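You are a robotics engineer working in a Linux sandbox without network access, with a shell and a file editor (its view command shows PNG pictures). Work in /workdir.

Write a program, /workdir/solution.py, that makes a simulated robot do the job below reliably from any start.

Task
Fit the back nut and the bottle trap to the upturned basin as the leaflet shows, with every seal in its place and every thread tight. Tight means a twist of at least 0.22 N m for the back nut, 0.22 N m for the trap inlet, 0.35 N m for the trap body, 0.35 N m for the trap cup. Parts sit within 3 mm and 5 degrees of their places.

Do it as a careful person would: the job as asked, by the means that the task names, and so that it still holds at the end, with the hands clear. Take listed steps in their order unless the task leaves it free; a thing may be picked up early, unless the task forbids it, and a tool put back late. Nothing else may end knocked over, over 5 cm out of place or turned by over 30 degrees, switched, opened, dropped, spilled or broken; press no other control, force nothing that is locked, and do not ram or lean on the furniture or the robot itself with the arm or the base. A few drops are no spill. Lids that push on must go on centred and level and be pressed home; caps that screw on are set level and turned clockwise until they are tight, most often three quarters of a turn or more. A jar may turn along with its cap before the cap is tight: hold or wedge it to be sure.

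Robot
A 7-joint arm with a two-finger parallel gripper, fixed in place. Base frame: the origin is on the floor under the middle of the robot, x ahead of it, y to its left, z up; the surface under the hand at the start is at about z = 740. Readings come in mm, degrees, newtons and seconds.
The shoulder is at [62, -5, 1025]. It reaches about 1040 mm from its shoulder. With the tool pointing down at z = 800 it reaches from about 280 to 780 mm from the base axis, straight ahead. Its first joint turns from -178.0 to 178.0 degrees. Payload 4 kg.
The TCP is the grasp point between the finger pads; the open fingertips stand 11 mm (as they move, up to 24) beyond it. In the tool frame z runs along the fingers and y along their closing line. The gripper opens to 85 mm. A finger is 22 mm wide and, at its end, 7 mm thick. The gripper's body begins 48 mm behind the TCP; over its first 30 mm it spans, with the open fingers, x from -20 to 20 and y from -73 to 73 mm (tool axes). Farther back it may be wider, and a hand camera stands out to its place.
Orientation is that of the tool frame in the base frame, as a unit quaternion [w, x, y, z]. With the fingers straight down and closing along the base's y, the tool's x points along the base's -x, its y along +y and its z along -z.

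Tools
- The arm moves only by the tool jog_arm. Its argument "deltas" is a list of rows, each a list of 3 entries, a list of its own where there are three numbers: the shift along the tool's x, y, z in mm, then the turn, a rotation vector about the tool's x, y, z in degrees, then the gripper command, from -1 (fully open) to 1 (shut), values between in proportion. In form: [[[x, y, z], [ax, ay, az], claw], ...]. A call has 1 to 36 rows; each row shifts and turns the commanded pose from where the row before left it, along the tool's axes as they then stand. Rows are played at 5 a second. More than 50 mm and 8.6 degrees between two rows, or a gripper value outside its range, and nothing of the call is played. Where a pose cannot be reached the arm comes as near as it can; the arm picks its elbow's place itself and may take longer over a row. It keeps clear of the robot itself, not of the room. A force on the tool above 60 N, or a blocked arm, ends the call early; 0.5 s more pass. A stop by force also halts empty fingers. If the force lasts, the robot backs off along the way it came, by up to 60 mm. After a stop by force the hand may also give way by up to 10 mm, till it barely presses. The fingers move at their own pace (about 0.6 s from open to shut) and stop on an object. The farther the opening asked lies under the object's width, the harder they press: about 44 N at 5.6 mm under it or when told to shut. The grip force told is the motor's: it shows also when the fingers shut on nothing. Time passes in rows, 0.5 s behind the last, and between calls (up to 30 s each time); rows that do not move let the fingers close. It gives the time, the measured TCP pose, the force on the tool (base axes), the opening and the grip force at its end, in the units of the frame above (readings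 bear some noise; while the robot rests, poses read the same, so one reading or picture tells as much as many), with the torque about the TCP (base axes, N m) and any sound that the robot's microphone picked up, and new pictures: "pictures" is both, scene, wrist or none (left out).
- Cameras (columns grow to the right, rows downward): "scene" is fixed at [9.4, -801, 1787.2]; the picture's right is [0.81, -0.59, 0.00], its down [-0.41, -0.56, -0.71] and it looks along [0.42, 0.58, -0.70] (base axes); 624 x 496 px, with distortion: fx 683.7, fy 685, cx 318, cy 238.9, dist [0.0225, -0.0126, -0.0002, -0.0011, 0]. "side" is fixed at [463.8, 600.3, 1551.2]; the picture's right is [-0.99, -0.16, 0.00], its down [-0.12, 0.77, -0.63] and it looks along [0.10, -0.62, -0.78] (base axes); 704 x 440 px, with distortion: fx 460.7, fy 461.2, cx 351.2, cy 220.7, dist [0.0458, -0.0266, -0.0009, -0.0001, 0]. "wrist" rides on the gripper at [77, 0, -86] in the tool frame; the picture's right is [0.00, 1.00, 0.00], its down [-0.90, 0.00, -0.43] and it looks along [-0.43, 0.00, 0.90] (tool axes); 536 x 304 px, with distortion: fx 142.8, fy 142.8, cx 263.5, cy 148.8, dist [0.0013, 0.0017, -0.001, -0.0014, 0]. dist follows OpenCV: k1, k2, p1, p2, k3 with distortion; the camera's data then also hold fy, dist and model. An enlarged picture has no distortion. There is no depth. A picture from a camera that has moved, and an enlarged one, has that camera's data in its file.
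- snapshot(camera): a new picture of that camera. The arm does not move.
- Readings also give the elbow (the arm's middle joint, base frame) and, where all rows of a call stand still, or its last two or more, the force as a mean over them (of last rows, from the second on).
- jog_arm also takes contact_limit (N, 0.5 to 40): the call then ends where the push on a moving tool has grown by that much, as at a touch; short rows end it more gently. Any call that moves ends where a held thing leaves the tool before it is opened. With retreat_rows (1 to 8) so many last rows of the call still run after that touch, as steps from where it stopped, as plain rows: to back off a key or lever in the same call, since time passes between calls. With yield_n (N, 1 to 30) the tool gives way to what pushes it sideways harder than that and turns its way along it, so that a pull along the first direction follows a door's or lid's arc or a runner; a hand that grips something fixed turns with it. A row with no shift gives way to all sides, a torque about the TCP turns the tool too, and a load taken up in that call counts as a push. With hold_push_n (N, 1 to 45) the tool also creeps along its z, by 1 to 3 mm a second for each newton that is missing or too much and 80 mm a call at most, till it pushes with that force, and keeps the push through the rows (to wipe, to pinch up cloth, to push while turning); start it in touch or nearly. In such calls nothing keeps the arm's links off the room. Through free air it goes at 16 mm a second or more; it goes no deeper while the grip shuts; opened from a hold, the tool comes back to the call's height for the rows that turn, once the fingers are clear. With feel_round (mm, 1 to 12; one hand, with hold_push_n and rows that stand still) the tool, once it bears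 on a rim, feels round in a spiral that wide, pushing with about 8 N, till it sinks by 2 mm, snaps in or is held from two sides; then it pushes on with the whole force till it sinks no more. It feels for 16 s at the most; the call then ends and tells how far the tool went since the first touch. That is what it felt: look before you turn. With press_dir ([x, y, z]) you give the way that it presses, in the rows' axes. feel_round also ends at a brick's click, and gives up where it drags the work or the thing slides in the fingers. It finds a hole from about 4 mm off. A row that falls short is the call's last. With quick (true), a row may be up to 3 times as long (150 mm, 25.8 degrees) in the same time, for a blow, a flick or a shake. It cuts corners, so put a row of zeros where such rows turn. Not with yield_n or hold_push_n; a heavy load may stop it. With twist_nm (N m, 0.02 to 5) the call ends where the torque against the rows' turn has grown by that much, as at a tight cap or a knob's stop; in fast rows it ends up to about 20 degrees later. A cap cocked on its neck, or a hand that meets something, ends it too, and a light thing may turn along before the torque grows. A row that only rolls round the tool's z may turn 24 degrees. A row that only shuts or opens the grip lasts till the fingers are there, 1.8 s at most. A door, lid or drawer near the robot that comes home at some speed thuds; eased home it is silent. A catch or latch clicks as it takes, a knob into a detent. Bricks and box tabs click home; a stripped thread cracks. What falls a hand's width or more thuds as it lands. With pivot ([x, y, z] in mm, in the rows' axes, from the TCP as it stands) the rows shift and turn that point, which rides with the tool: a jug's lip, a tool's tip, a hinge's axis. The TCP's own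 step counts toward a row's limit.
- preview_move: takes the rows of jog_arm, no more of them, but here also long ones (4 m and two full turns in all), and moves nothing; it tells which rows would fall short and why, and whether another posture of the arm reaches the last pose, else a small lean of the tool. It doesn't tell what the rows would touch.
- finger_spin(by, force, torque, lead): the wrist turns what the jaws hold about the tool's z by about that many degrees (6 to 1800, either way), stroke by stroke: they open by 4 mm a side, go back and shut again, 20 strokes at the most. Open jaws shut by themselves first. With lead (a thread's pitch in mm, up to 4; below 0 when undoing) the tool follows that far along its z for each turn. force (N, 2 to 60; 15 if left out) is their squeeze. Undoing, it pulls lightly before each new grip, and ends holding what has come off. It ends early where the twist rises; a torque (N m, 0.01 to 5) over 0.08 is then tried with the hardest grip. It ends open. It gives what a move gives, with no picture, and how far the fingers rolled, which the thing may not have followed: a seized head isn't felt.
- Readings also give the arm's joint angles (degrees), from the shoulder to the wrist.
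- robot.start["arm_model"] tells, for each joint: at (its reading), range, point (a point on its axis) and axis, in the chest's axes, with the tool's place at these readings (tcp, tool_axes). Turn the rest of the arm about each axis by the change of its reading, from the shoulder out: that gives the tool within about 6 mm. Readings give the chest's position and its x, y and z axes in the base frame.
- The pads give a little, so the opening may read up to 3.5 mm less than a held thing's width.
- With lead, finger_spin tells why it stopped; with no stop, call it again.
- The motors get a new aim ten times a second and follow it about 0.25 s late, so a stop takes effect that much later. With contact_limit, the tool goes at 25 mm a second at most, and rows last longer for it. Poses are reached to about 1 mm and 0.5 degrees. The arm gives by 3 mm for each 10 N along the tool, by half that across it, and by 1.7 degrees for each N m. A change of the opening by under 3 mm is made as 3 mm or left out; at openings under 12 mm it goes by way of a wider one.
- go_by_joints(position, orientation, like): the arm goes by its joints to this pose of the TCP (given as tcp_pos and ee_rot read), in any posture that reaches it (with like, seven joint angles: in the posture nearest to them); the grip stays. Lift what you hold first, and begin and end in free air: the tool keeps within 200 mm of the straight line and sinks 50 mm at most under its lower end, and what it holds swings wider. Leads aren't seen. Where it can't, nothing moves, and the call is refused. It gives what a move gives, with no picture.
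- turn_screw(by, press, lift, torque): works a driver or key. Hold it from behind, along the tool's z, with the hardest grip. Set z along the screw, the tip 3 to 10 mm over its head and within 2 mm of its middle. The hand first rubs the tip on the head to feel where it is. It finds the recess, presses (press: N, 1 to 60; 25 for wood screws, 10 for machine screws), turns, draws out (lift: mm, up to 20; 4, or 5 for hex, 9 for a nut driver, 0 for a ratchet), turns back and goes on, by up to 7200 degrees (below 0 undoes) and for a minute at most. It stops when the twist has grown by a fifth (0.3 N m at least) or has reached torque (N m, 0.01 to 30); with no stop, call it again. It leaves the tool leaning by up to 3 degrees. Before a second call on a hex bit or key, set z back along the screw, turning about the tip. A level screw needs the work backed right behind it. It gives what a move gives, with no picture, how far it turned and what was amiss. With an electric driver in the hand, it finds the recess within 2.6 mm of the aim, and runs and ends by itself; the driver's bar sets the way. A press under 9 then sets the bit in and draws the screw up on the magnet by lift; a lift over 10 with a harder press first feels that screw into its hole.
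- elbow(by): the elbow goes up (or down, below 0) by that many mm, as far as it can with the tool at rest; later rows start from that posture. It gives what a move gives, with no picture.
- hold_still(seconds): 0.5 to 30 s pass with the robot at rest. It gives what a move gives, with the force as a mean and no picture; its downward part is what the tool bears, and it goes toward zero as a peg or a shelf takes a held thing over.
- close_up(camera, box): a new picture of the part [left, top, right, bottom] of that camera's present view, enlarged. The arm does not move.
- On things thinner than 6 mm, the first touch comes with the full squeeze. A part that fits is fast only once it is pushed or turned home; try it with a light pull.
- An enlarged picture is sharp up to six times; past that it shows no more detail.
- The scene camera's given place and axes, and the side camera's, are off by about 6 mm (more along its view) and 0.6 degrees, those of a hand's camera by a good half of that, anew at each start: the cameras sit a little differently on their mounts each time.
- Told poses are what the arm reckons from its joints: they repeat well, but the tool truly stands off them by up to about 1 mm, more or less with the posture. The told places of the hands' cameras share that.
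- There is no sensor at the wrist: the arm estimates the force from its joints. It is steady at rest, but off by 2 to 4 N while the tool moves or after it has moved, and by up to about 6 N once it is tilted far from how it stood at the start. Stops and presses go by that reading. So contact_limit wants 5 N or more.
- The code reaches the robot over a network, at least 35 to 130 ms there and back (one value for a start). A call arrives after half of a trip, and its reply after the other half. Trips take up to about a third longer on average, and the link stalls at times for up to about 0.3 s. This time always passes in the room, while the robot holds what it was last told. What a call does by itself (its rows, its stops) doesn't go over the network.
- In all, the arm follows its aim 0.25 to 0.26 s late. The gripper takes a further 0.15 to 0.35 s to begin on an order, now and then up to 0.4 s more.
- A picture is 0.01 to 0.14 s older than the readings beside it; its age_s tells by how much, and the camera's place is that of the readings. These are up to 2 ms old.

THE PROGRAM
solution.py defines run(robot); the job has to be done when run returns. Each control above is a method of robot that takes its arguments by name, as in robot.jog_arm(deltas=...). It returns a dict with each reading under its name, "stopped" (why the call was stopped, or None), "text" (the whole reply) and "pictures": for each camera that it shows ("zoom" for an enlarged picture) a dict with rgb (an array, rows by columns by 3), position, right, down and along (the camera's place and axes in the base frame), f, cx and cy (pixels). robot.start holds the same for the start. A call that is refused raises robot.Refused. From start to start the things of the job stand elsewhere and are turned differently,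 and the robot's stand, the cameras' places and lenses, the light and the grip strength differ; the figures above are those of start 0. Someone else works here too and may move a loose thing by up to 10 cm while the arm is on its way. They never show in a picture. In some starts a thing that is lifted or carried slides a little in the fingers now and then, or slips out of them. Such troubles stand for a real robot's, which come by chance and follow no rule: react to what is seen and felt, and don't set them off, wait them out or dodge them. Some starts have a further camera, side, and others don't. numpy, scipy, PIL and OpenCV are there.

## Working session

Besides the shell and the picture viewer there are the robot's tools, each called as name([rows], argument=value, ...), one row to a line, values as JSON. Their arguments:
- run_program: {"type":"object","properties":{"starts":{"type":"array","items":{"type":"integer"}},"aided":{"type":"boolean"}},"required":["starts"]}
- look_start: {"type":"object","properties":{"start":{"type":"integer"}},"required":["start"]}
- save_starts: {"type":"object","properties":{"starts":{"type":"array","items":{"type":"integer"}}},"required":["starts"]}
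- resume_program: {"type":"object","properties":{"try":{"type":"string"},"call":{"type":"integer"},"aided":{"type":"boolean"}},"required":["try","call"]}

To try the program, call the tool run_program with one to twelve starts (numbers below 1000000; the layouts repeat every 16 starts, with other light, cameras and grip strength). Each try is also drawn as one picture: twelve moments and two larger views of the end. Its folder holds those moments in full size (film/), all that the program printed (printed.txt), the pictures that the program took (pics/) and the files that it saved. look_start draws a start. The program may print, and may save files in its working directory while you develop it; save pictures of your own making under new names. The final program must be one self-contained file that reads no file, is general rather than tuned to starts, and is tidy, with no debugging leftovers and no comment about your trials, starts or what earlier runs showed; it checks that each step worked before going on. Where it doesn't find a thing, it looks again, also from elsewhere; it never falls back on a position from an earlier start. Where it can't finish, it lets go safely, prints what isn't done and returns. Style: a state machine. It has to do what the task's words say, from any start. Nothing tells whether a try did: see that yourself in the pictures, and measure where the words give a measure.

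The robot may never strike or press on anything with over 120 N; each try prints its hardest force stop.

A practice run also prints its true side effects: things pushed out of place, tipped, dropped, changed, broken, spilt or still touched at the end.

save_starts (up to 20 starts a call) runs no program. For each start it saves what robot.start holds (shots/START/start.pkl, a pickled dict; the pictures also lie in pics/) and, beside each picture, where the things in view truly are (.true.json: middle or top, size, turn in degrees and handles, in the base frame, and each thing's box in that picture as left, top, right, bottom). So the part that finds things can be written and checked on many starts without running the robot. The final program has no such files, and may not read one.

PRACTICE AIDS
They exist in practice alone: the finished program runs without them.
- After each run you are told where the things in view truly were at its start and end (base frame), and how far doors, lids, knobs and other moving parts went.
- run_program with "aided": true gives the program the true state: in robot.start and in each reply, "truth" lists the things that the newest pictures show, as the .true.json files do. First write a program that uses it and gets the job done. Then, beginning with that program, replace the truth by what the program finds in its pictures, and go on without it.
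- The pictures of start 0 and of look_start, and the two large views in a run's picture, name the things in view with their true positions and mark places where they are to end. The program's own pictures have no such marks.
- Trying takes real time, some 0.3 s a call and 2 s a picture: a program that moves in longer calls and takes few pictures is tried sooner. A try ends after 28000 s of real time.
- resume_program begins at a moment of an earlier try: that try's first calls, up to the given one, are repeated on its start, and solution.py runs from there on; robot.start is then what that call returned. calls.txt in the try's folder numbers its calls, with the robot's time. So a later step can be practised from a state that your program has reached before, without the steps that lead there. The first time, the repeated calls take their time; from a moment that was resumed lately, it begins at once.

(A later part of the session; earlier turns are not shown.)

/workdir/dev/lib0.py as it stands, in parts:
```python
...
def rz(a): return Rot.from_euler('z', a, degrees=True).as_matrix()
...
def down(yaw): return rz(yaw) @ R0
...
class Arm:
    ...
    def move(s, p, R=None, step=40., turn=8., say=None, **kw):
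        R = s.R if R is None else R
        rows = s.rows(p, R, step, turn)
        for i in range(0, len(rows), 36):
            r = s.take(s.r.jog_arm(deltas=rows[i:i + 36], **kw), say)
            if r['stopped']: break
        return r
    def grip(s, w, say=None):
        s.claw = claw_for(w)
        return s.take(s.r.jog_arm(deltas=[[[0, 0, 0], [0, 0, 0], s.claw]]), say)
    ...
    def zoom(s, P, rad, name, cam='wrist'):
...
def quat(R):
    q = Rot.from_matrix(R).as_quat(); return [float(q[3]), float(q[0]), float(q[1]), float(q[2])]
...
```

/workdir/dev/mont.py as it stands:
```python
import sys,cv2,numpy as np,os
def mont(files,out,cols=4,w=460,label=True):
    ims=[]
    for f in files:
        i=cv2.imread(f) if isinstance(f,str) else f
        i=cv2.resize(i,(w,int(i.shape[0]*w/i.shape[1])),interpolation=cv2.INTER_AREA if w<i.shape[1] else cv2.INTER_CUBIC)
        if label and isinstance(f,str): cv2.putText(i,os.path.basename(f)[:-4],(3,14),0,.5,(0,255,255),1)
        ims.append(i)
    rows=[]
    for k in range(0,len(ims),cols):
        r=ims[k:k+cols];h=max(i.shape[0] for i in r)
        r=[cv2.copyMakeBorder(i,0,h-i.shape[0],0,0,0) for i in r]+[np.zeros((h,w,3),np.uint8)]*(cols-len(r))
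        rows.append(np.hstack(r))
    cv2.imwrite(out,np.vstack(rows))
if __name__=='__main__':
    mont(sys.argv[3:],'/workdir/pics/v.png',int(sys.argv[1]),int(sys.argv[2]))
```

View /workdir/pics/v.png

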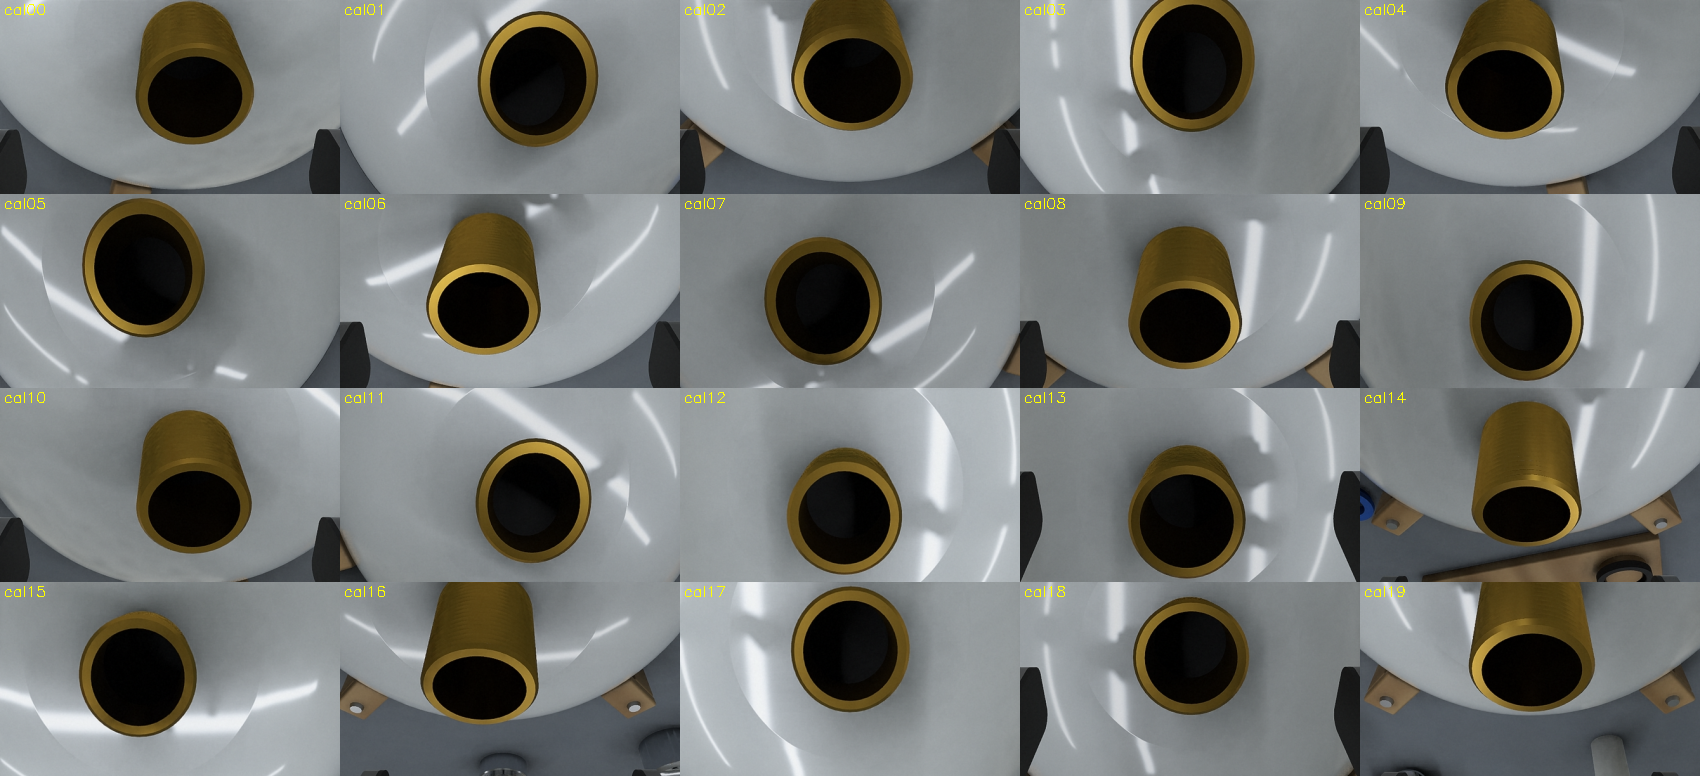

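```bash
cd /workdir && cat > dev/t3.py <<'EOF'
import sys,pickle,glob,numpy as np,cv2
from scipy.optimize import least_squares
from scipy.spatial.transform import Rotation as Rot
from scipy.ndimage import map_coordinates
np.set_printoptions(precision=2,suppress=True,linewidth=170)
V=[pickle.load(open(f,'rb')) for f in sorted(glob.glob(sys.argv[1]+'/cal*.pkl'))]
for v in V:
    g=cv2.GaussianBlur(v['rgb'][...,0].astype(np.float32),(0,0),.8)
    m=cv2.morphologyEx((g<38).astype(np.uint8),cv2.MORPH_OPEN,np.ones((5,5)))
    cs,_=cv2.findContours(m,cv2.RETR_EXTERNAL,cv2.CHAIN_APPROX_NONE)
    cs=[c for c in cs if c[:,0,0].min()>0 and c[:,0,0].max()<535]
    c=max(cs,key=cv2.contourArea)[:,0].astype(float)
    (cx,cy),(A,B),an=cv2.fitEllipse(c.astype(np.float32))
    t=np.linspace(0,2*np.pi,90,endpoint=False);an=np.radians(an);M=np.array([[np.cos(an),-np.sin(an)],[np.sin(an),np.cos(an)]])
    P=(M@np.array([A/2*np.cos(t),B/2*np.sin(t)])).T+[cx,cy];N=(M@np.array([B*np.cos(t),A*np.sin(t)])).T;N/=np.linalg.norm(N,axis=1)[:,None]
    s=np.arange(-4,4.01,.1);Q=P[:,None]+s[None,:,None]*N[:,None]
    pr=map_coordinates(g,[Q[...,1],Q[...,0]],order=3);d=np.gradient(pr,axis=1)
    E=P+s[d.argmax(1)][:,None]*N
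    v['d']=np.c_[(E[:,0]-v['cx'])/v['f'],(E[:,1]-v['cy'])/v['f'],np.ones(len(E))]
    v['C']=np.c_[v['right'],v['down'],v['along']]
    #print(v['R'].T@(v['position']-v['p']),Rot.from_matrix(v['R'].T@v['C']).as_rotvec(degrees=True),v['f'])
def res(x,V,each=False):
    o=[]
    for v in V:
        C=v['C']@Rot.from_rotvec(x[3:6],degrees=True).as_matrix();p=v['position']+v['R']@x[:3]
        d=v['d']@C.T;X=p+d*((x[8]-p[2])/d[:,2])[:,None]
        r=np.hypot(*(X[:,:2]-x[6:8]).T)-x[9]
        if each:
            u=X[:,:2]-x[6:8];u/=np.linalg.norm(u,axis=1)[:,None];k=np.linalg.lstsq(np.c_[u,np.ones(len(u))],r,rcond=None)[0]
            print(k,(r-np.c_[u,np.ones(len(u))]@k).std().round(3))
        o.append(r)
    return np.concatenate(o)
s=least_squares(res,[0,0,0,0,0,0,617,-60,850,15],args=(V,));print(s.x);res(s.x,V,True)
for sub in ([0,3,4,7,8,11,12],[1,2,5,6,9,10,17],[2,3,6,7,10,11,13,16],range(12)):
    print(least_squares(res,s.x,args=([V[i] for i in sub],)).x)
EOF
python3 dev/t3.py runs/004_start3
```

```text
[  0.88  -0.49   1.59   0.33  -0.05  -0.01 618.3  -50.21 854.71  16.23]
[ 0.   -0.21  0.01] 0.023
[-0.3  -0.33  0.02] 0.019
[-0.09  0.02 -0.  ] 0.021
[-0.06 -0.12  0.04] 0.017
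[ 0.06 -0.03 -0.02] 0.024
[-0.09 -0.12  0.01] 0.016
[ 0.15  0.16 -0.02] 0.026
[ 0.13 -0.16  0.  ] 0.018
[-0.    0.32  0.01] 0.027
[0.02 0.23 0.  ] 0.017
[-0.04  0.2  -0.  ] 0.028
[-0.21  0.18  0.01] 0.021
[ 0.18 -0.03  0.02] 0.016
[ 0.01 -0.08  0.  ] 0.017
[-0.15 -0.03 -0.05] 0.042
[0.12 0.01 0.01] 0.022
[ 0.04 -0.15 -0.04] 0.036
[ 0.19 -0.08  0.02] 0.017
[0.05 0.13 0.02] 0.018
[-0.    0.1  -0.04] 0.033
[  0.9   -0.8  -14.81   0.3    0.09  -0.05 618.26 -50.23 871.47  16.2 ]
[  0.98   0.08 -18.39   0.36  -0.26  -0.07 618.28 -50.16 874.26  16.29]
[  0.77  -0.49   1.49   0.35  -0.06  -0.11 618.26 -50.19 854.83  16.23]
[  0.81  -0.02  -5.43   0.38  -0.23  -0.14 618.25 -50.19 861.68  16.24]
```

```bash
cd /workdir && cat >> dev/lib0.py <<'EOF'
def tip(w): return 11 + 57.15 * (np.sqrt(1 - ((w / 2 - 5.4) / 57.15) ** 2) - .76)
def brief(r):
    t = r['text'].split('\n')
    return ' | '.join(l for l in t if not l.startswith(('elbow', 'chest', 'joint', 'ee_rot')))
def take(s, r, say=None):
    if 'tcp_pos' in r:
        s.p = np.array(r['tcp_pos'], float); q = r['ee_rot']
        s.R = Rot.from_quat([q[1], q[2], q[3], q[0]]).as_matrix()
        s.last = r
    for t in r.get('truth') or []: s.truth[t['name']] = t
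    if say: print('--', say, '|', brief(r), '| q7', s.last['joint angles'][6], '| stopped', r['stopped'])
    return r
Arm.take = take
def tr(a, n):
    t = a.truth[n]; print('   truth', n, t['centre'], t['size'], 'yaw', t['yaw'], 'tilt', t['tilt'], t['foot_top_z'])
EOF
cat > dev/e3.py <<'EOF'
def run(robot):
    a = Arm(robot); a.fixed = robot.start['pictures']
    T=dict(a.truth)
    a.take(robot.go_by_joints(position=[500,50,950], orientation=quat(down(-90)), like=[7,25,0,75,0,80,83]))
    for w in (85,70,55,40,20):
        a.grip(w,'w%d'%w)
        a.move([420,80,740+tip(w)+5],down(-90))
        a.move([420,80,740+tip(w)-5],down(-90),step=.5,contact_limit=5,say='touch %.1f'%(740+tip(w)))
        a.take(robot.hold_still(seconds=.6),'hold')
        a.move([420,80,800],down(-90))
    for n,od in [('thick black washer',55),('white washer',55),('red seal',43),('green seal',57),('blue seal',38),('back nut',55),('dip tube',31),('trap inlet',52),('trap cup',58)]:
        c=np.array(T[n]['centre']); z0,z1=T[n]['foot_top_z']; N=n.replace(' ','_')
        a.move([a.p[0],a.p[1],900]); a.grip(od+12)
        R=down(-90)
        a.move([c[0],c[1],900],R)
        z=max(z0-2,742 if z0<745 else 754)+tip(od)
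        a.move([c[0],c[1],z+20],R)
        a.move([c[0],c[1],z],R,step=10,say=n)
        a.zoom(c,45,N+'_0')
        for k,dw in enumerate((-2,1,4,7,15)):
            a.grip(od-dw,'  w=%d'%(od-dw))
            if k in(2,4): a.zoom(c,45,N+'_%d'%k); tr(a,n)
        a.grip(od+12)
        a.move([c[0],c[1],z+30],R,step=10)
EOF
cat dev/lib0.py dev/e3.py > solution.py
```

```text
(no output)
```

run_program(starts=[3], aided=true)

```text
start 3: the program ran to its end; ended at 181 s after 161 calls; force stops 0; side effects: none; picture: runs/005_start3/film.png
truly, at the start (base frame, mm): thick black washer middle [518.0, 160.0, 764.0], turned -71.0 degrees; white washer middle [570.0, 284.0, 762.0], turned -71.0 degrees; blue seal middle [765.0, 62.0, 745.0], turned -83.0 degrees; red seal middle [485.0, 255.0, 762.0], turned -71.0 degrees; dip tube middle [698.0, -261.0, 770.0], turned -155.0 degrees; green seal middle [688.0, 220.0, 762.0], turned -71.0 degrees; back nut middle [645.0, 334.0, 759.0], turned -150.0 degrees; trap inlet middle [365.0, -53.0, 763.0], turned 72.0 degrees; trap body middle [468.0, -341.0, 767.0], turned 173.0 degrees; trap cup middle [409.0, -225.0, 764.0], turned 34.0 degrees; seal board middle [586.0, 237.0, 751.0], turned -71.0 degrees
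truly, at the end (base frame, mm): thick black washer middle [518.0, 160.0, 764.0], turned -71.0 degrees; white washer middle [569.0, 284.0, 762.0], turned -71.0 degrees; blue seal middle [765.0, 63.0, 745.0], turned -90.0 degrees; red seal middle [485.0, 255.0, 762.0], turned -70.0 degrees; dip tube middle [699.0, -260.0, 770.0], turned -155.0 degrees; green seal middle [688.0, 220.0, 762.0], turned -70.0 degrees; back nut middle [645.0, 334.0, 759.0], turned -150.0 degrees; trap inlet middle [366.0, -53.0, 763.0], turned 72.0 degrees; trap body middle [468.0, -341.0, 767.0], turned 173.0 degrees; trap cup middle [409.0, -225.0, 764.0], turned 34.0 degrees
t_force: [-0.3, -1.2, -0.5] | mean force: [-0.46, -1.25, -0.74] | moment: [0.23, -0.04, 0.23] | grip_width: 54.1 | grip_force: 18.1 | q7 79.2 | stopped None
--   w=48 | clock: 160.8 | tcp_pos: [365.6, -52.7, 763.0] | contact_force: [-0.2, -1.1, -0.9] | mean force: [-0.34, -1.33, -0.63] | moment: [0.19, -0.09, 0.23] | grip_width: 54.1 | grip_force: 17.9 | q7 79.2 | stopped None
   truth trap inlet [366.0, -53.0, 764.0] [52.0, 52.0, 47.0] yaw 72.0 tilt 0 [740.0, 787.0]
--   w=45 | clock: 162.1 | tcp_pos: [365.6, -52.7, 763.0] | contact_force: [0.0, -1.3, -0.8] | mean force: [-0.24, -1.32, -0.74] | moment: [0.22, -0.06, 0.23] | grip_width: 54.1 | grip_force: 31.0 | q7 79.2 | stopped None
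--   w=37 | clock: 162.9 | tcp_pos: [365.7, -52.7, 763.0] | contact_force: [-0.3, -1.3, -0.8] | mean force: [-0.25, -1.3, -0.76] | moment: [0.24, -0.06, 0.22] | grip_width: 54.1 | grip_force: 31.6 | q7 79.2 | stopped None
   truth trap inlet [366.0, -53.0, 764.0] [52.0, 52.0, 47.0] yaw 72.0 tilt 0 [740.0, 787.0]
-- trap cup | clock: 172.6 | tcp_pos: [409.3, -224.6, 761.0] | contact_force: [-0.8, -0.5, -0.2] | moment: [0.13, -0.18, 0.12] | grip_width: 70.4 | grip_force: 0.1 | q7 107.0 | stopped None
--   w=60 | clock: 173.8 | tcp_pos: [409.3, -224.7, 761.2] | contact_force: [-0.8, -0.5, -0.2] | mean force: [-0.82, -0.5, -0.19] | moment: [0.12, -0.17, 0.12] | grip_width: 60.5 | grip_force: 0.1 | q7 107.0 | stopped None
--   w=57 | clock: 175.1 | tcp_pos: [409.2, -224.7, 761.2] | contact_force: [-1.1, -0.7, -0.5] | mean force: [-0.84, -0.51, -0.25] | moment: [0.15, -0.22, 0.12] | grip_width: 58.1 | grip_force: 1.6 | q7 107.0 | stopped None
--   w=54 | clock: 176.2 | tcp_pos: [409.3, -224.7, 761.3] | contact_force: [-1.0, -0.4, -0.3] | mean force: [-0.84, -0.54, -0.1] | moment: [0.14, -0.19, 0.13] | grip_width: 58.1 | grip_force: 17.4 | q7 107.0 | stopped None
   truth trap cup [409.0, -225.0, 764.0] [58.0, 58.0, 48.0] yaw 34.0 tilt 0 [740.0, 788.0]
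--   w=51 | clock: 177.5 | tcp_pos: [409.3, -224.7, 761.3] | contact_force: [-0.6, -0.7, -0.2] | mean force: [-0.76, -0.58, -0.12] | moment: [0.12, -0.16, 0.13] | grip_width: 58.1 | grip_force: 25.3 | q7 107.0 | stopped None
--   w=43 | clock: 178.7 | tcp_pos: [409.4, -224.8, 761.3] | contact_force: [-0.6, -0.8, -0.2] | mean force: [-0.72, -0.58, -0.14] | moment: [0.17, -0.2, 0.11] | grip_width: 58.1 | grip_force: 31.3 | q7 107.0 | stopped None
   truth trap cup [409.0, -225.0, 764.0] [58.0, 58.0, 48.0] yaw 34.0 tilt 0 [740.0, 788.0]
```

```bash
cd /workdir/runs/005_start3 && cut -c1-330 printed.txt | sed 's/moment[^|]*|//;s/clock[^|]*|//;s/| stopped None//' ; python3 ../../dev/mont.py 6 300 *_[024].png
```

```text
-- w85 |  tcp_pos: [500.1, 50.4, 950.3] | contact_force: [-0.7, -0.8, -0.5] | mean force: [-0.7, -0.7, -0.54] |  grip_width: 85.3 | grip_force: 0.0 | q7 77.5 
-- touch 751.0 |  tcp_pos: [419.9, 79.9, 751.0] | contact_force: [0.2, -1.5, -1.1] |  grip_width: 85.3 | grip_force: 0.8 | stopped in row 14: the force on the tool changed by as much as was asked; the commanded pose now lies on the row's line, as far along as the tool got | q7 64.1 | stop
-- hold |  tcp_pos: [419.8, 79.9, 751.1] | contact_force: [0.1, -1.4, -1.2] | mean force: [0.16, -1.42, -1.17] |  grip_width: 85.3 | grip_force: 0.1 | q7 64.1 
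-- w70 |  tcp_pos: [419.9, 80.0, 800.1] | contact_force: [-0.5, -2.2, -0.8] | mean force: [-0.46, -2.23, -1.02] |  grip_width: 70.4 | grip_force: 0.2 | q7 65.5 
-- touch 756.5 |  tcp_pos: [420.2, 80.3, 756.2] | contact_force: [-1.1, 0.4, -0.1] |  grip_width: 70.4 | grip_force: 0.0 | stopped in row 14: the force on the tool changed by as much as was asked; the commanded pose now lies on the row's line, as far along as the tool got | q7 64.1 | stop
-- hold |  tcp_pos: [420.3, 80.3, 756.2] | contact_force: [-0.9, 0.3, -0.4] | mean force: [-0.92, 0.26, -0.34] |  grip_width: 70.4 | grip_force: 0.0 | q7 64.1 
-- w55 |  tcp_pos: [419.9, 80.1, 800.5] | contact_force: [1.7, 1.0, -1.0] | mean force: [1.65, 0.97, -0.8] |  grip_width: 55.1 | grip_force: 0.2 | q7 65.0 
-- touch 760.3 |  tcp_pos: [419.2, 80.0, 760.2] | contact_force: [-0.7, -0.2, -0.4] |  grip_width: 55.1 | grip_force: 0.1 | stopped in row 14: the force on the tool changed by as much as was asked; the commanded pose now lies on the row's line, as far along as the tool got | q7 63.2 | sto
-- hold |  tcp_pos: [419.4, 80.1, 760.2] | contact_force: [-0.4, -0.4, -0.6] | mean force: [-0.46, -0.32, -0.5] |  grip_width: 55.1 | grip_force: 0.0 | q7 63.2 
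-- w40 |  tcp_pos: [420.1, 79.7, 799.5] | contact_force: [1.1, -0.8, -0.9] | mean force: [0.74, -0.83, -0.94] |  grip_width: 40.5 | grip_force: 0.1 | q7 65.3 
-- touch 762.8 |  tcp_pos: [420.6, 79.7, 762.4] | contact_force: [0.5, -2.0, 0.3] |  grip_width: 40.5 | grip_force: 0.3 | stopped in row 14: the force on the tool changed by as much as was asked; the commanded pose now lies on the row's line, as far along as the tool got | q7 62.8 | stoppe
-- hold |  tcp_pos: [420.7, 79.8, 762.4] | contact_force: [0.5, -1.9, -0.1] | mean force: [0.65, -1.9, 0.08] |  grip_width: 40.5 | grip_force: 0.0 | q7 62.8 
-- w20 |  tcp_pos: [419.8, 79.7, 800.5] | contact_force: [1.4, -1.1, -1.3] | mean force: [1.38, -0.91, -1.26] |  grip_width: 20.4 | grip_force: 0.1 | q7 64.8 
-- touch 764.5 |  tcp_pos: [420.4, 80.9, 764.2] | contact_force: [0.6, -1.5, 1.2] |  grip_width: 20.1 | grip_force: 0.0 | stopped in row 12: the force on the tool changed by as much as was asked; the commanded pose now lies on the row's line, as far along as the tool got | q7 62.1 | stopp
-- hold |  tcp_pos: [420.4, 80.9, 764.2] | contact_force: [1.0, -1.2, 1.3] | mean force: [0.79, -1.37, 1.21] |  grip_width: 20.1 | grip_force: 0.0 | q7 62.1 
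-- thick black washer |  tcp_pos: [518.1, 159.3, 778.7] | contact_force: [0.2, -0.9, -1.9] |  grip_width: 66.6 | grip_force: 0.0 | q7 57.6 
--   w=57 |  tcp_pos: [518.1, 159.3, 778.7] | contact_force: [0.3, -0.8, -1.9] | mean force: [0.19, -0.93, -1.93] |  grip_width: 57.5 | grip_force: 0.1 | q7 57.6 
--   w=54 |  tcp_pos: [518.1, 159.3, 778.8] | contact_force: [0.2, -0.9, -2.0] | mean force: [0.2, -0.92, -1.84] |  grip_width: 55.1 | grip_force: 12.2 | q7 57.6 
--   w=51 |  tcp_pos: [518.1, 159.3, 778.8] | contact_force: [0.2, -1.0, -2.0] | mean force: [0.19, -0.93, -1.87] |  grip_width: 55.1 | grip_force: 15.7 | q7 57.6 
   truth thick black washer [518.0, 160.0, 764.0] [55.0, 55.0, 8.0] yaw -71.0 tilt 0 [760.0, 768.0]
--   w=48 |  tcp_pos: [518.2, 159.3, 778.8] | contact_force: [0.3, -1.0, -1.6] | mean force: [0.2, -0.95, -1.81] |  grip_width: 55.1 | grip_force: 25.5 | q7 57.6 
--   w=40 |  tcp_pos: [518.2, 159.3, 778.9] | contact_force: [0.2, -1.0, -1.8] | mean force: [0.19, -0.92, -1.85] |  grip_width: 55.1 | grip_force: 31.3 | q7 57.6 
   truth thick black washer [518.0, 160.0, 764.0] [55.0, 55.0, 8.0] yaw -71.0 tilt 0 [760.0, 768.0]
-- white washer |  tcp_pos: [568.9, 283.7, 778.0] | contact_force: [0.0, -0.9, -1.5] |  grip_width: 67.3 | grip_force: 0.0 | q7 51.4 
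--   w=57 |  tcp_pos: [569.2, 283.9, 778.5] | contact_force: [1.2, -2.1, -0.8] | mean force: [0.66, -1.99, -1.14] |  grip_width: 57.5 | grip_force: 0.1 | q7 51.4 
--   w=54 |  tcp_pos: [569.1, 283.8, 778.4] | contact_force: [1.2, -2.5, -0.6] | mean force: [1.11, -2.34, -0.75] |  grip_width: 55.1 | grip_force: 17.7 | q7 51.4 
--   w=51 |  tcp_pos: [569.1, 283.8, 778.4] | contact_force: [1.2, -2.4, -0.6] | mean force: [1.11, -2.34, -0.66] |  grip_width: 55.1 | grip_force: 16.5 | q7 51.4 
   truth white washer [569.0, 284.0, 762.0] [55.0, 55.0, 4.0] yaw -71.0 tilt 0 [760.0, 764.0]
--   w=48 |  tcp_pos: [569.1, 283.8, 778.4] | contact_force: [1.1, -2.2, -0.7] | mean force: [1.16, -2.31, -0.73] |  grip_width: 55.1 | grip_force: 25.0 | q7 51.4 
--   w=40 |  tcp_pos: [569.1, 283.8, 778.5] | contact_force: [0.9, -2.3, -0.6] | mean force: [1.17, -2.29, -0.78] |  grip_width: 55.1 | grip_force: 31.6 | q7 51.4 
   truth white washer [569.0, 284.0, 762.0] [55.0, 55.0, 4.0] yaw -71.0 tilt 0 [760.0, 764.0]
-- red seal |  tcp_pos: [485.3, 254.4, 780.7] | contact_force: [-0.4, -0.7, 0.9] |  grip_width: 55.1 | grip_force: 0.2 | q7 46.7 
--   w=45 |  tcp_pos: [485.2, 254.3, 780.8] | contact_force: [-0.4, -1.0, 1.0] | mean force: [-0.5, -0.89, 0.89] |  grip_width: 45.2 | grip_force: 0.2 | q7 46.7 
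--   w=42 |  tcp_pos: [485.2, 254.3, 780.8] | contact_force: [-0.5, -0.9, 1.0] | mean force: [-0.49, -0.89, 0.94] |  grip_width: 43.5 | grip_force: 12.2 | q7 46.7 
--   w=39 |  tcp_pos: [485.2, 254.3, 780.8] | contact_force: [-0.5, -0.8, 1.0] | mean force: [-0.49, -0.86, 0.93] |  grip_width: 43.5 | grip_force: 15.3 | q7 46.7 
   truth red seal [485.0, 255.0, 763.0] [43.0, 43.0, 5.0] yaw -71.0 tilt 1 [760.0, 765.0]
--   w=36 |  tcp_pos: [485.2, 254.3, 780.8] | contact_force: [-0.5, -0.9, 0.9] | mean force: [-0.47, -0.86, 0.95] |  grip_width: 43.5 | grip_force: 25.1 | q7 46.7 
--   w=28 |  tcp_pos: [485.2, 254.3, 780.9] | contact_force: [-0.5, -0.9, 1.0] | mean force: [-0.48, -0.9, 0.91] |  grip_width: 43.5 | grip_force: 31.6 | q7 46.7 
   truth red seal [485.0, 255.0, 763.0] [43.0, 43.0, 5.0] yaw -71.0 tilt 1 [760.0, 765.0]
-- green seal |  tcp_pos: [688.4, 219.7, 778.0] | contact_force: [1.2, 0.3, -1.4] |  grip_width: 69.7 | grip_force: 0.1 | q7 64.3 
--   w=59 |  tcp_pos: [688.4, 219.8, 778.4] | contact_force: [1.6, 1.5, -0.8] | mean force: [1.53, 0.69, -1.27] |  grip_width: 59.5 | grip_force: 0.1 | q7 64.2 
--   w=56 |  tcp_pos: [688.4, 219.8, 778.5] | contact_force: [1.7, 1.5, -0.7] | mean force: [1.7, 1.55, -0.64] |  grip_width: 57.1 | grip_force: 8.8 | q7 64.2 
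--   w=53 |  tcp_pos: [688.4, 219.8, 778.5] | contact_force: [1.6, 1.3, -0.6] | mean force: [1.7, 1.52, -0.6] |  grip_width: 57.1 | grip_force: 15.1 | q7 64.2 
   truth green seal [688.0, 220.0, 762.0] [57.0, 57.0, 4.0] yaw -71.0 tilt 0 [760.0, 764.0]
--   w=50 |  tcp_pos: [688.4, 219.9, 778.5] | contact_force: [1.5, 1.6, -0.6] | mean force: [1.65, 1.52, -0.58] |  grip_width: 57.1 | grip_force: 24.7 | q7 64.2 
--   w=42 |  tcp_pos: [688.4, 219.9, 778.5] | contact_force: [1.6, 1.5, -0.6] | mean force: [1.65, 1.54, -0.62] |  grip_width: 57.1 | grip_force: 31.4 | q7 64.2 
   truth green seal [688.0, 220.0, 762.0] [57.0, 57.0, 4.0] yaw -71.0 tilt 0 [760.0, 764.0]
-- blue seal |  tcp_pos: [768.1, 66.4, 761.4] | contact_force: [8.1, 3.3, 9.6] |  grip_width: 50.3 | grip_force: 0.0 | q7 80.9 
--   w=40 |  tcp_pos: [764.5, 65.1, 762.6] | contact_force: [1.0, -0.3, 0.9] | mean force: [-0.79, 2.88, 12.03] |  grip_width: 40.5 | grip_force: 0.0 | stopped in row 1: the held thing left the tool; the commanded pose is now the measured one | q7 80.9 | stopped stopped in row 1: the hel
--   w=37 |  tcp_pos: [765.6, 65.8, 762.9] | contact_force: [0.7, -2.6, 0.7] | mean force: [0.83, -2.23, 0.53] |  grip_width: 37.7 | grip_force: 0.1 | q7 80.9 
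--   w=34 |  tcp_pos: [765.6, 65.9, 763.3] | contact_force: [2.9, -1.6, 1.0] | mean force: [0.98, -1.83, 0.39] |  grip_width: 34.0 | grip_force: 0.3 | q7 80.9 
   truth blue seal [766.0, 63.0, 746.0] [38.0, 38.0, 11.0] yaw -90.0 tilt 0 [740.0, 751.0]
--   w=31 |  tcp_pos: [764.7, 65.7, 763.5] | contact_force: [1.5, -0.6, 1.0] | mean force: [2.0, -1.03, 1.38] |  grip_width: 31.6 | grip_force: 1.6 | q7 80.8 
--   w=23 |  tcp_pos: [764.9, 65.7, 764.1] | contact_force: [1.0, -1.1, 2.4] | mean force: [1.34, -0.94, 1.71] |  grip_width: 22.8 | grip_force: 3.4 | q7 80.8 
   truth blue seal [765.0, 63.0, 746.0] [38.0, 38.0, 11.0] yaw -90.0 tilt 0 [740.0, 751.0]
-- back nut |  tcp_pos: [644.7, 334.2, 773.5] | contact_force: [-0.3, -1.0, -0.9] |  grip_width: 67.7 | grip_force: 0.1 | q7 54.7 
--   w=57 |  tcp_pos: [644.8, 334.3, 773.8] | contact_force: [0.1, -1.2, -1.0] | mean force: [0.03, -1.07, -0.92] |  grip_width: 57.5 | grip_force: 0.0 | q7 54.7 
--   w=54 |  tcp_pos: [644.9, 334.3, 774.0] | contact_force: [0.0, -0.9, -1.0] | mean force: [-0.01, -0.99, -0.9] |  grip_width: 54.7 | grip_force: 0.0 | q7 54.7 
--   w=51 |  tcp_pos: [645.2, 334.6, 775.2] | contact_force: [-0.8, -2.3, 0.7] | mean force: [-0.82, -1.31, -0.13] |  grip_width: 53.0 | grip_force: 18.8 | q7 54.8 
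   truth back nut [645.0, 334.0, 760.0] [55.0, 55.0, 15.0] yaw -150.0 tilt 0 [752.0, 767.0]
--   w=48 |  tcp_pos: [645.2, 334.6, 775.2] | contact_force: [-0.6, -2.2, 0.5] | mean force: [-0.72, -2.11, 0.42] |  grip_width: 53.0 | grip_force: 18.5 | q7 54.8 
--   w=40 |  tcp_pos: [645.1, 334.6, 775.2] | contact_force: [-1.0, -2.1, 0.9] | mean force: [-0.93, -2.28, 0.69] |  grip_width: 53.0 | grip_force: 31.4 | q7 54.7 
   truth back nut [645.0, 334.0, 760.0] [55.0, 55.0, 15.0] yaw -150.0 tilt 0 [752.0, 767.0]
-- dip tube |  tcp_pos: [698.0, -260.0, 765.8] | contact_force: [0.9, -0.4, -0.3] |  grip_width: 42.8 | grip_force: 0.0 | q7 106.8 
--   w=33 |  tcp_pos: [698.5, -261.1, 765.9] | contact_force: [-0.6, -1.6, -0.6] | mean force: [-0.25, -1.49, -0.48] |  grip_width: 32.6 | grip_force: 0.0 | q7 106.9 
--   w=30 |  tcp_pos: [698.5, -261.1, 766.0] | contact_force: [-0.5, -1.7, -0.4] | mean force: [-0.44, -1.61, -0.51] |  grip_width: 31.6 | grip_force: 18.4 | q7 106.9 
--   w=27 |  tcp_pos: [698.5, -261.1, 766.0] | contact_force: [-0.5, -1.7, -0.4] | mean force: [-0.43, -1.6, -0.51] |  grip_width: 31.6 | grip_force: 18.4 | q7 106.9 
   truth dip tube [699.0, -260.0, 770.0] [31.0, 31.0, 60.0] yaw -155.0 tilt 0 [740.0, 800.0]
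--   w=24 |  tcp_pos: [698.5, -261.1, 766.0] | contact_force: [-0.5, -1.6, -0.7] | mean force: [-0.4, -1.62, -0.52] |  grip_width: 31.6 | grip_force: 31.5 | q7 106.9 
--   w=16 |  tcp_pos: [698.5, -261.1, 766.0] | contact_force: [-0.2, -1.6, -0.5] | mean force: [-0.39, -1.59, -0.5] |  grip_width: 31.6 | grip_force: 31.5 | q7 106.9 
   truth dip tube [699.0, -260.0, 770.0] [31.0, 31.0, 60.0] yaw -155.0 tilt 0 [740.0, 800.0]
-- trap inlet |  tcp_pos: [365.4, -52.8, 763.0] | contact_force: [0.8, 0.1, -1.0] |  grip_width: 63.9 | grip_force: 0.0 | q7 79.6 
--   w=54 |  tcp_pos: [365.5, -52.6, 762.9] | contact_force: [-0.5, -1.3, -1.1] | mean force: [-0.11, -1.06, -0.98] |  grip_width: 54.1 | grip_force: 0.3 | q7 79.2 
--   w=51 |  tcp_pos: [365.6, -52.7, 763.0] | contact_force: [-0.3, -1.2, -0.5] | mean force: [-0.46, -1.25, -0.74] |  grip_width: 54.1 | grip_force: 18.1 | q7 79.2 
--   w=48 |  tcp_pos: [365.6, -52.7, 763.0] | contact_force: [-0.2, -1.1, -0.9] | mean force: [-0.34, -1.33, -0.63] |  grip_width: 54.1 | grip_force: 17.9 | q7 79.2 
   truth trap inlet [366.0, -53.0, 764.0] [52.0, 52.0, 47.0] yaw 72.0 tilt 0 [740.0, 787.0]
--   w=45 |  tcp_pos: [365.6, -52.7, 763.0] | contact_force: [0.0, -1.3, -0.8] | mean force: [-0.24, -1.32, -0.74] |  grip_width: 54.1 | grip_force: 31.0 | q7 79.2 
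--   w=37 |  tcp_pos: [365.7, -52.7, 763.0] | contact_force: [-0.3, -1.3, -0.8] | mean force: [-0.25, -1.3, -0.76] |  grip_width: 54.1 | grip_force: 31.6 | q7 79.2 
   truth trap inlet [366.0, -53.0, 764.0] [52.0, 52.0, 47.0] yaw 72.0 tilt 0 [740.0, 787.0]
-- trap cup |  tcp_pos: [409.3, -224.6, 761.0] | contact_force: [-0.8, -0.5, -0.2] |  grip_width: 70.4 | grip_force: 0.1 | q7 107.0 
--   w=60 |  tcp_pos: [409.3, -224.7, 761.2] | contact_force: [-0.8, -0.5, -0.2] | mean force: [-0.82, -0.5, -0.19] |  grip_width: 60.5 | grip_force: 0.1 | q7 107.0 
--   w=57 |  tcp_pos: [409.2, -224.7, 761.2] | contact_force: [-1.1, -0.7, -0.5] | mean force: [-0.84, -0.51, -0.25] |  grip_width: 58.1 | grip_force: 1.6 | q7 107.0 
--   w=54 |  tcp_pos: [409.3, -224.7, 761.3] | contact_force: [-1.0, -0.4, -0.3] | mean force: [-0.84, -0.54, -0.1] |  grip_width: 58.1 | grip_force: 17.4 | q7 107.0 
   truth trap cup [409.0, -225.0, 764.0] [58.0, 58.0, 48.0] yaw 34.0 tilt 0 [740.0, 788.0]
--   w=51 |  tcp_pos: [409.3, -224.7, 761.3] | contact_force: [-0.6, -0.7, -0.2] | mean force: [-0.76, -0.58, -0.12] |  grip_width: 58.1 | grip_force: 25.3 | q7 107.0 
--   w=43 |  tcp_pos: [409.4, -224.8, 761.3] | contact_force: [-0.6, -0.8, -0.2] | mean force: [-0.72, -0.58, -0.14] |  grip_width: 58.1 | grip_force: 31.3 | q7 107.0 
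   truth trap cup [409.0, -225.0, 764.0] [58.0, 58.0, 48.0] yaw 34.0 tilt 0 [740.0, 788.0]
```

View /workdir/pics/v.png

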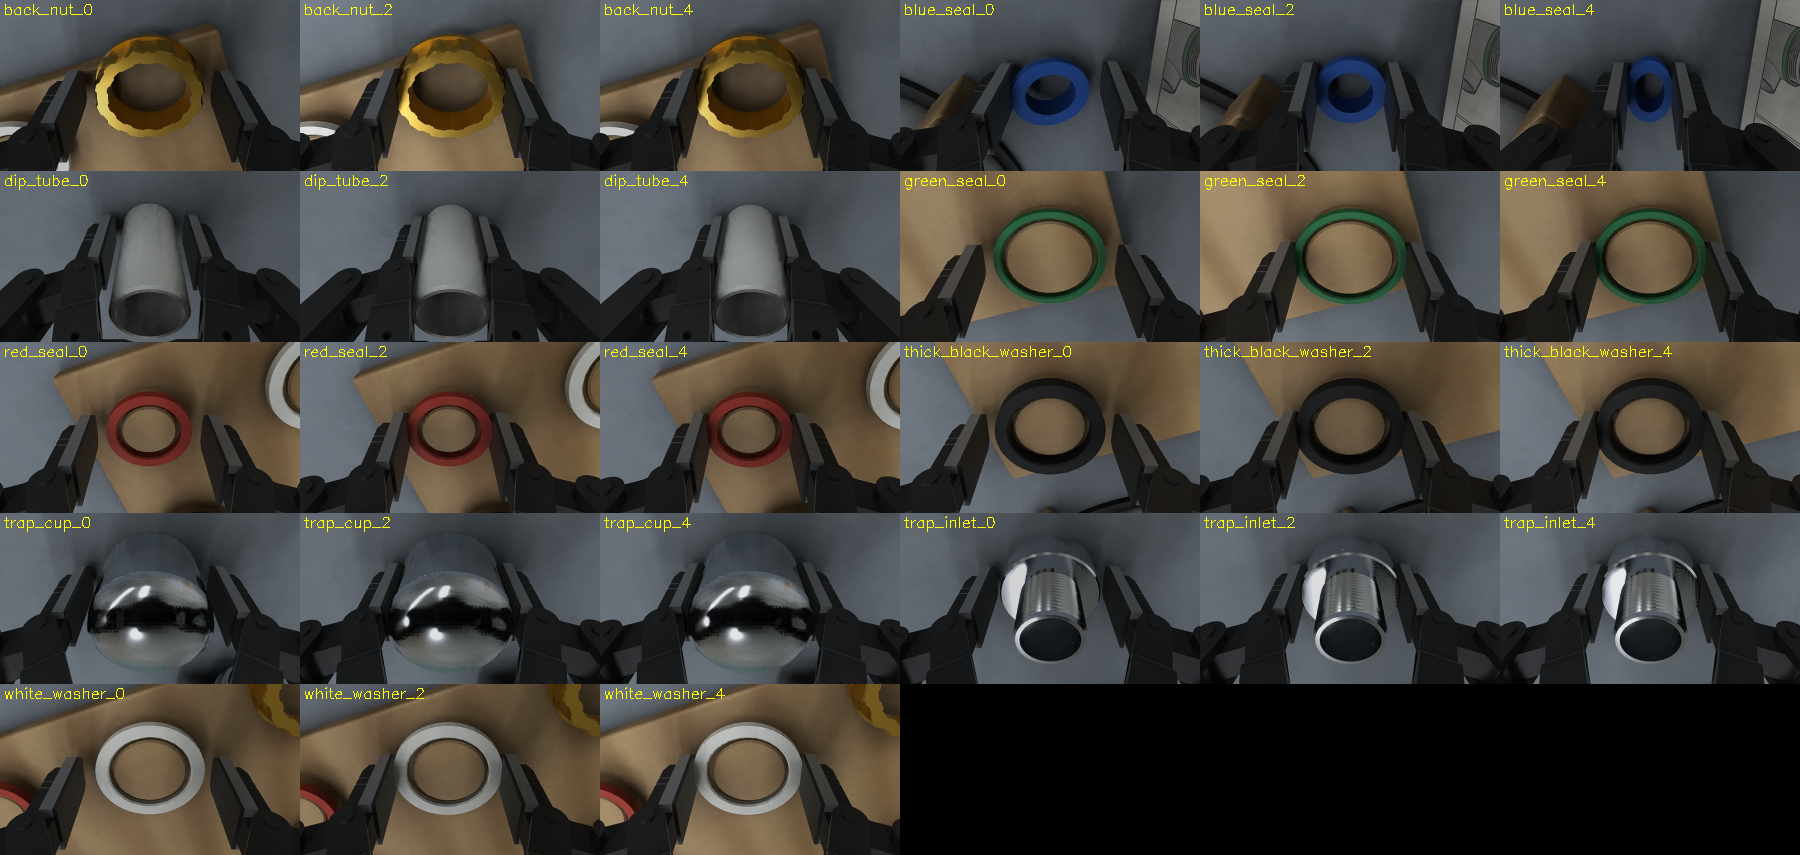

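```bash
cd /workdir
cat >> dev/lib0.py <<'EOF'
def brief(r):
    t = r['text'].split('\n')
    s = ' | '.join(l for l in t if not l.startswith(('elbow', 'chest', 'joint', 'ee_rot', 'mean force', 'clock')))
    for k, v in (('tcp_pos: ', 'p'), ('contact_force: ', 'F'), ('moment: ', 'M'), ('grip_width: ', 'w'), ('grip_force: ', 'g'), ('the force on the tool changed by as much as was asked', 'TOUCH'), ("; the commanded pose now lies on the row's line, as far along as the tool got", '')): s = s.replace(k, v)
    return s
def take(s, r, say=None):
    s.n += 1
    if 'tcp_pos' in r:
        s.p = np.array(r['tcp_pos'], float); q = r['ee_rot']
        s.R = Rot.from_quat([q[1], q[2], q[3], q[0]]).as_matrix()
        s.last = r
    for t in r.get('truth') or []: s.truth[t['name']] = t
    if say: print('#%d' % (s.n - 1), say, '|', brief(r), '| q7', s.last['joint angles'][6])
    return r
Arm.take = take
def tr(a, n):
    t = a.truth[n]; print('   truth', n, t['centre'], 'yaw', t['yaw'], 'tilt', t['tilt'], t['foot_top_z'])
def pick(a, n, od, ztip, yaw=-90, squeeze=20, c=None):
    c = np.array(a.truth[n]['centre']) if c is None else c; R = down(yaw)
    a.move([a.p[0], a.p[1], max(a.p[2], HI[0])]); a.grip(min(85, od + 12))
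    a.move([c[0], c[1], a.p[2]], R)
    z = ztip + tip(od)
    a.move([c[0], c[1], z + 20], R)
    a.move([c[0], c[1], z], R, step=10)
    a.grip(od - squeeze, 'grip ' + n)
    p0 = a.p.copy()
    a.move([c[0], c[1], z + 20], R, step=10)
    a.move([c[0], c[1], HI[0]], R)
    return p0
def goto(a, p, R, **k):
    a.move(p, R, **k)
    for i in range(3):
        if np.abs(a.p - p).max() < .45: break
        a.move(p, R)
HI = [930]
def outside(a, P, name, rad=60):
    a.zoom(P, rad, name, 'scene')
EOF
cat > dev/e4.py <<'EOF'
def run(robot):
    a = Arm(robot); a.fixed = robot.start['pictures']
    S=np.array([618.3,-50.2,854.7]); R=down(-90)
    a.take(robot.go_by_joints(position=[500,50,950], orientation=quat(down(-90)), like=[7,25,0,75,0,80,83]))
    for n,od,zt in [('thick black washer',55,760),('white washer',55,759.5)]:
        N=n.split()[-2]
        p0=pick(a,n,od,zt); off=p0[2]-760
        a.move([S[0],S[1],930],R); goto(a,np.array([S[0],S[1],S[2]+off+5]),R)
        a.zoom(S,45,N+'_1'); tr(a,n)
        a.move([S[0],S[1],800+off],R,step=4,contact_limit=6,say='down'); print('bottom',a.p[2]-off)
        a.zoom(S-[0,0,40],45,N+'_2'); tr(a,n)
        a.grip(od+8,'open')
        a.move([S[0],S[1],900],R,step=15,say='up')
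        a.zoom(S-[0,0,20],45,N+'_3'); tr(a,n); outside(a,S-[0,0,20],N+'_4',45)
    n='back nut'
    p0=pick(a,n,53,756); off=p0[2]-752
    a.move([S[0],S[1],930],R); goto(a,np.array([S[0],S[1],S[2]+off+5]),R)
    a.zoom(S,45,'nut_1'); tr(a,n)
    a.move([S[0],S[1],800+off],R,step=2,contact_limit=6,say='down'); print('bottom',a.p[2]-off)
    a.zoom(S,45,'nut_2'); tr(a,n); outside(a,S-[0,0,20],'nut_3',45)
    for k in range(2):
        a.take(robot.jog_arm(deltas=[[[0,0,0],[0,0,20],a.claw]]*5,hold_push_n=5,twist_nm=.3),'turn')
        a.zoom(S,45,'nut_%d'%(4+k)); tr(a,n)
EOF
cat dev/lib0.py dev/e4.py > solution.py
```

```text
(no output)
```

run_program(starts=[3], aided=true)

```text
start 3: the program ran to its end; ended at 73 s after 55 calls; force stops 0; side effects: bt nut is still touched; picture: runs/006_start3/film.png
truly, at the start (base frame, mm): thick black washer middle [518.0, 160.0, 764.0], turned -71.0 degrees; white washer middle [570.0, 284.0, 762.0], turned -71.0 degrees; blue seal middle [765.0, 62.0, 745.0], turned -83.0 degrees; red seal middle [485.0, 255.0, 762.0], turned -71.0 degrees; dip tube middle [698.0, -261.0, 770.0], turned -155.0 degrees; green seal middle [688.0, 220.0, 762.0], turned -71.0 degrees; back nut middle [645.0, 334.0, 759.0], turned -150.0 degrees; trap inlet middle [365.0, -53.0, 763.0], turned 72.0 degrees; trap body middle [468.0, -341.0, 767.0], turned 173.0 degrees; trap cup middle [409.0, -225.0, 764.0], turned 34.0 degrees; seal board middle [586.0, 237.0, 751.0], turned -71.0 degrees
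truly, at the end (base frame, mm): thick black washer middle [618.0, -49.0, 814.0], turned -70.0 degrees; white washer middle [618.0, -49.0, 820.0], turned -71.0 degrees; blue seal middle [765.0, 62.0, 745.0], turned -83.0 degrees; red seal middle [485.0, 255.0, 762.0], turned -71.0 degrees; dip tube middle [698.0, -261.0, 770.0], turned -155.0 degrees; green seal middle [688.0, 220.0, 762.0], turned -71.0 degrees; back nut middle [618.0, -50.0, 835.0], turned 9.0 degrees; trap inlet middle [365.0, -53.0, 763.0], turned 72.0 degrees; trap body middle [468.0, -341.0, 767.0], turned 173.0 degrees; trap cup middle [409.0, -225.0, 764.0], turned 34.0 degrees; leaflet middle [918.0, -66.0, 873.0], turned -88.0 degrees; seal board middle [586.0, 237.0, 751.0], turned -71.0 degrees
#7 grip thick black washer | p[518.3, 159.9, 780.3] | F[0.0, -1.2, -0.5] | M[0.14, -0.05, 0.19] | w55.1 | g31.8 | q7 60.7
   truth thick black washer [618.0, -50.0, 864.0] yaw -71.0 tilt 1 [859.0, 868.0]
#13 down | p[617.1, -50.1, 830.6] | F[-0.6, 0.6, 1.2] | M[-0.09, -0.04, 0.13] | w55.1 | g32.0 | stopped in row 15: TOUCH | q7 88.2
bottom 810.3000000000001
   truth thick black washer [617.0, -50.0, 814.0] yaw -71.0 tilt 0 [810.0, 818.0]
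#15 open | p[618.2, -49.8, 830.5] | F[-0.1, -0.1, -0.3] | M[-0.02, 0.06, 0.11] | w63.6 | g0.0 | q7 88.1
#16 up | p[618.3, -50.4, 900.2] | F[0.3, -0.4, -0.8] | M[0.1, 0.05, -0.09] | w63.6 | g0.0 | q7 89.0
   truth thick black washer [618.0, -49.0, 814.0] yaw -70.0 tilt 0 [810.0, 818.0]
#24 grip white washer | p[570.3, 283.6, 780.3] | F[-0.6, -1.1, 0.4] | M[0.23, -0.07, 0.13] | w55.1 | g31.8 | q7 52.7
   truth white washer [618.0, -49.0, 862.0] yaw -71.0 tilt 0 [860.0, 864.0]
#31 down | p[618.4, -50.1, 838.4] | F[2.1, -1.4, 0.7] | M[0.27, 0.35, 0.23] | w55.1 | g31.8 | stopped in row 13: TOUCH | q7 87.4
bottom 818.1
   truth white washer [618.0, -49.0, 820.0] yaw -71.0 tilt 0 [818.0, 822.0]
#33 open | p[618.4, -50.1, 838.4] | F[2.4, -1.5, 0.2] | M[0.27, 0.36, 0.24] | w63.2 | g0.1 | q7 87.4
#34 up | p[618.0, -50.0, 900.2] | F[0.7, -1.5, -0.9] | M[0.2, 0.14, -0.05] | w63.2 | g0.0 | q7 88.2
   truth white washer [618.0, -49.0, 820.0] yaw -71.0 tilt 0 [818.0, 822.0]
#42 grip back nut | p[644.2, 333.8, 776.9] | F[0.2, 0.9, 0.3] | M[-0.14, 0.03, 0.04] | w53.0 | g32.2 | q7 55.5
   truth back nut [619.0, -50.0, 868.0] yaw -151.0 tilt 0 [860.0, 875.0]
#49 down | p[618.0, -49.6, 853.8] | F[0.9, -0.8, -1.9] | M[0.16, 0.26, 0.16] | w53.0 | g31.8 | stopped in row 19: TOUCH | q7 86.9
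bottom 828.9
   truth back nut [618.0, -50.0, 836.0] yaw -150.0 tilt 0 [829.0, 844.0]
#52 turn | p[618.2, -49.7, 853.0] | F[-1.0, -0.6, 2.9] | M[0.15, 0.21, 0.23] | w53.0 | g31.9 | q7 1.9
   truth back nut [618.0, -50.0, 836.0] yaw 109.0 tilt 0 [828.0, 843.0]
#54 turn | p[617.9, -50.3, 852.4] | F[-3.7, 0.6, 6.0] | M[-0.04, 0.04, 0.12] | w53.0 | g31.3 | q7 -84.1
   truth back nut [618.0, -50.0, 835.0] yaw 9.0 tilt 0 [828.0, 843.0]
```

```bash
cd /workdir/runs/006_start3 && python3 ../../dev/mont.py 4 400 black_?.png white_?.png nut_?.png; head -12 printed.txt
```

```text
#7 grip thick black washer | p[518.3, 159.9, 780.3] | F[0.0, -1.2, -0.5] | M[0.14, -0.05, 0.19] | w55.1 | g31.8 | q7 60.7
   truth thick black washer [618.0, -50.0, 864.0] yaw -71.0 tilt 1 [859.0, 868.0]
#13 down | p[617.1, -50.1, 830.6] | F[-0.6, 0.6, 1.2] | M[-0.09, -0.04, 0.13] | w55.1 | g32.0 | stopped in row 15: TOUCH | q7 88.2
bottom 810.3000000000001
   truth thick black washer [617.0, -50.0, 814.0] yaw -71.0 tilt 0 [810.0, 818.0]
#15 open | p[618.2, -49.8, 830.5] | F[-0.1, -0.1, -0.3] | M[-0.02, 0.06, 0.11] | w63.6 | g0.0 | q7 88.1
#16 up | p[618.3, -50.4, 900.2] | F[0.3, -0.4, -0.8] | M[0.1, 0.05, -0.09] | w63.6 | g0.0 | q7 89.0
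   truth thick black washer [618.0, -49.0, 814.0] yaw -70.0 tilt 0 [810.0, 818.0]
#24 grip white washer | p[570.3, 283.6, 780.3] | F[-0.6, -1.1, 0.4] | M[0.23, -0.07, 0.13] | w55.1 | g31.8 | q7 52.7
   truth white washer [618.0, -49.0, 862.0] yaw -71.0 tilt 0 [860.0, 864.0]
#31 down | p[618.4, -50.1, 838.4] | F[2.1, -1.4, 0.7] | M[0.27, 0.35, 0.23] | w55.1 | g31.8 | stopped in row 13: TOUCH | q7 87.4
bottom 818.1
```

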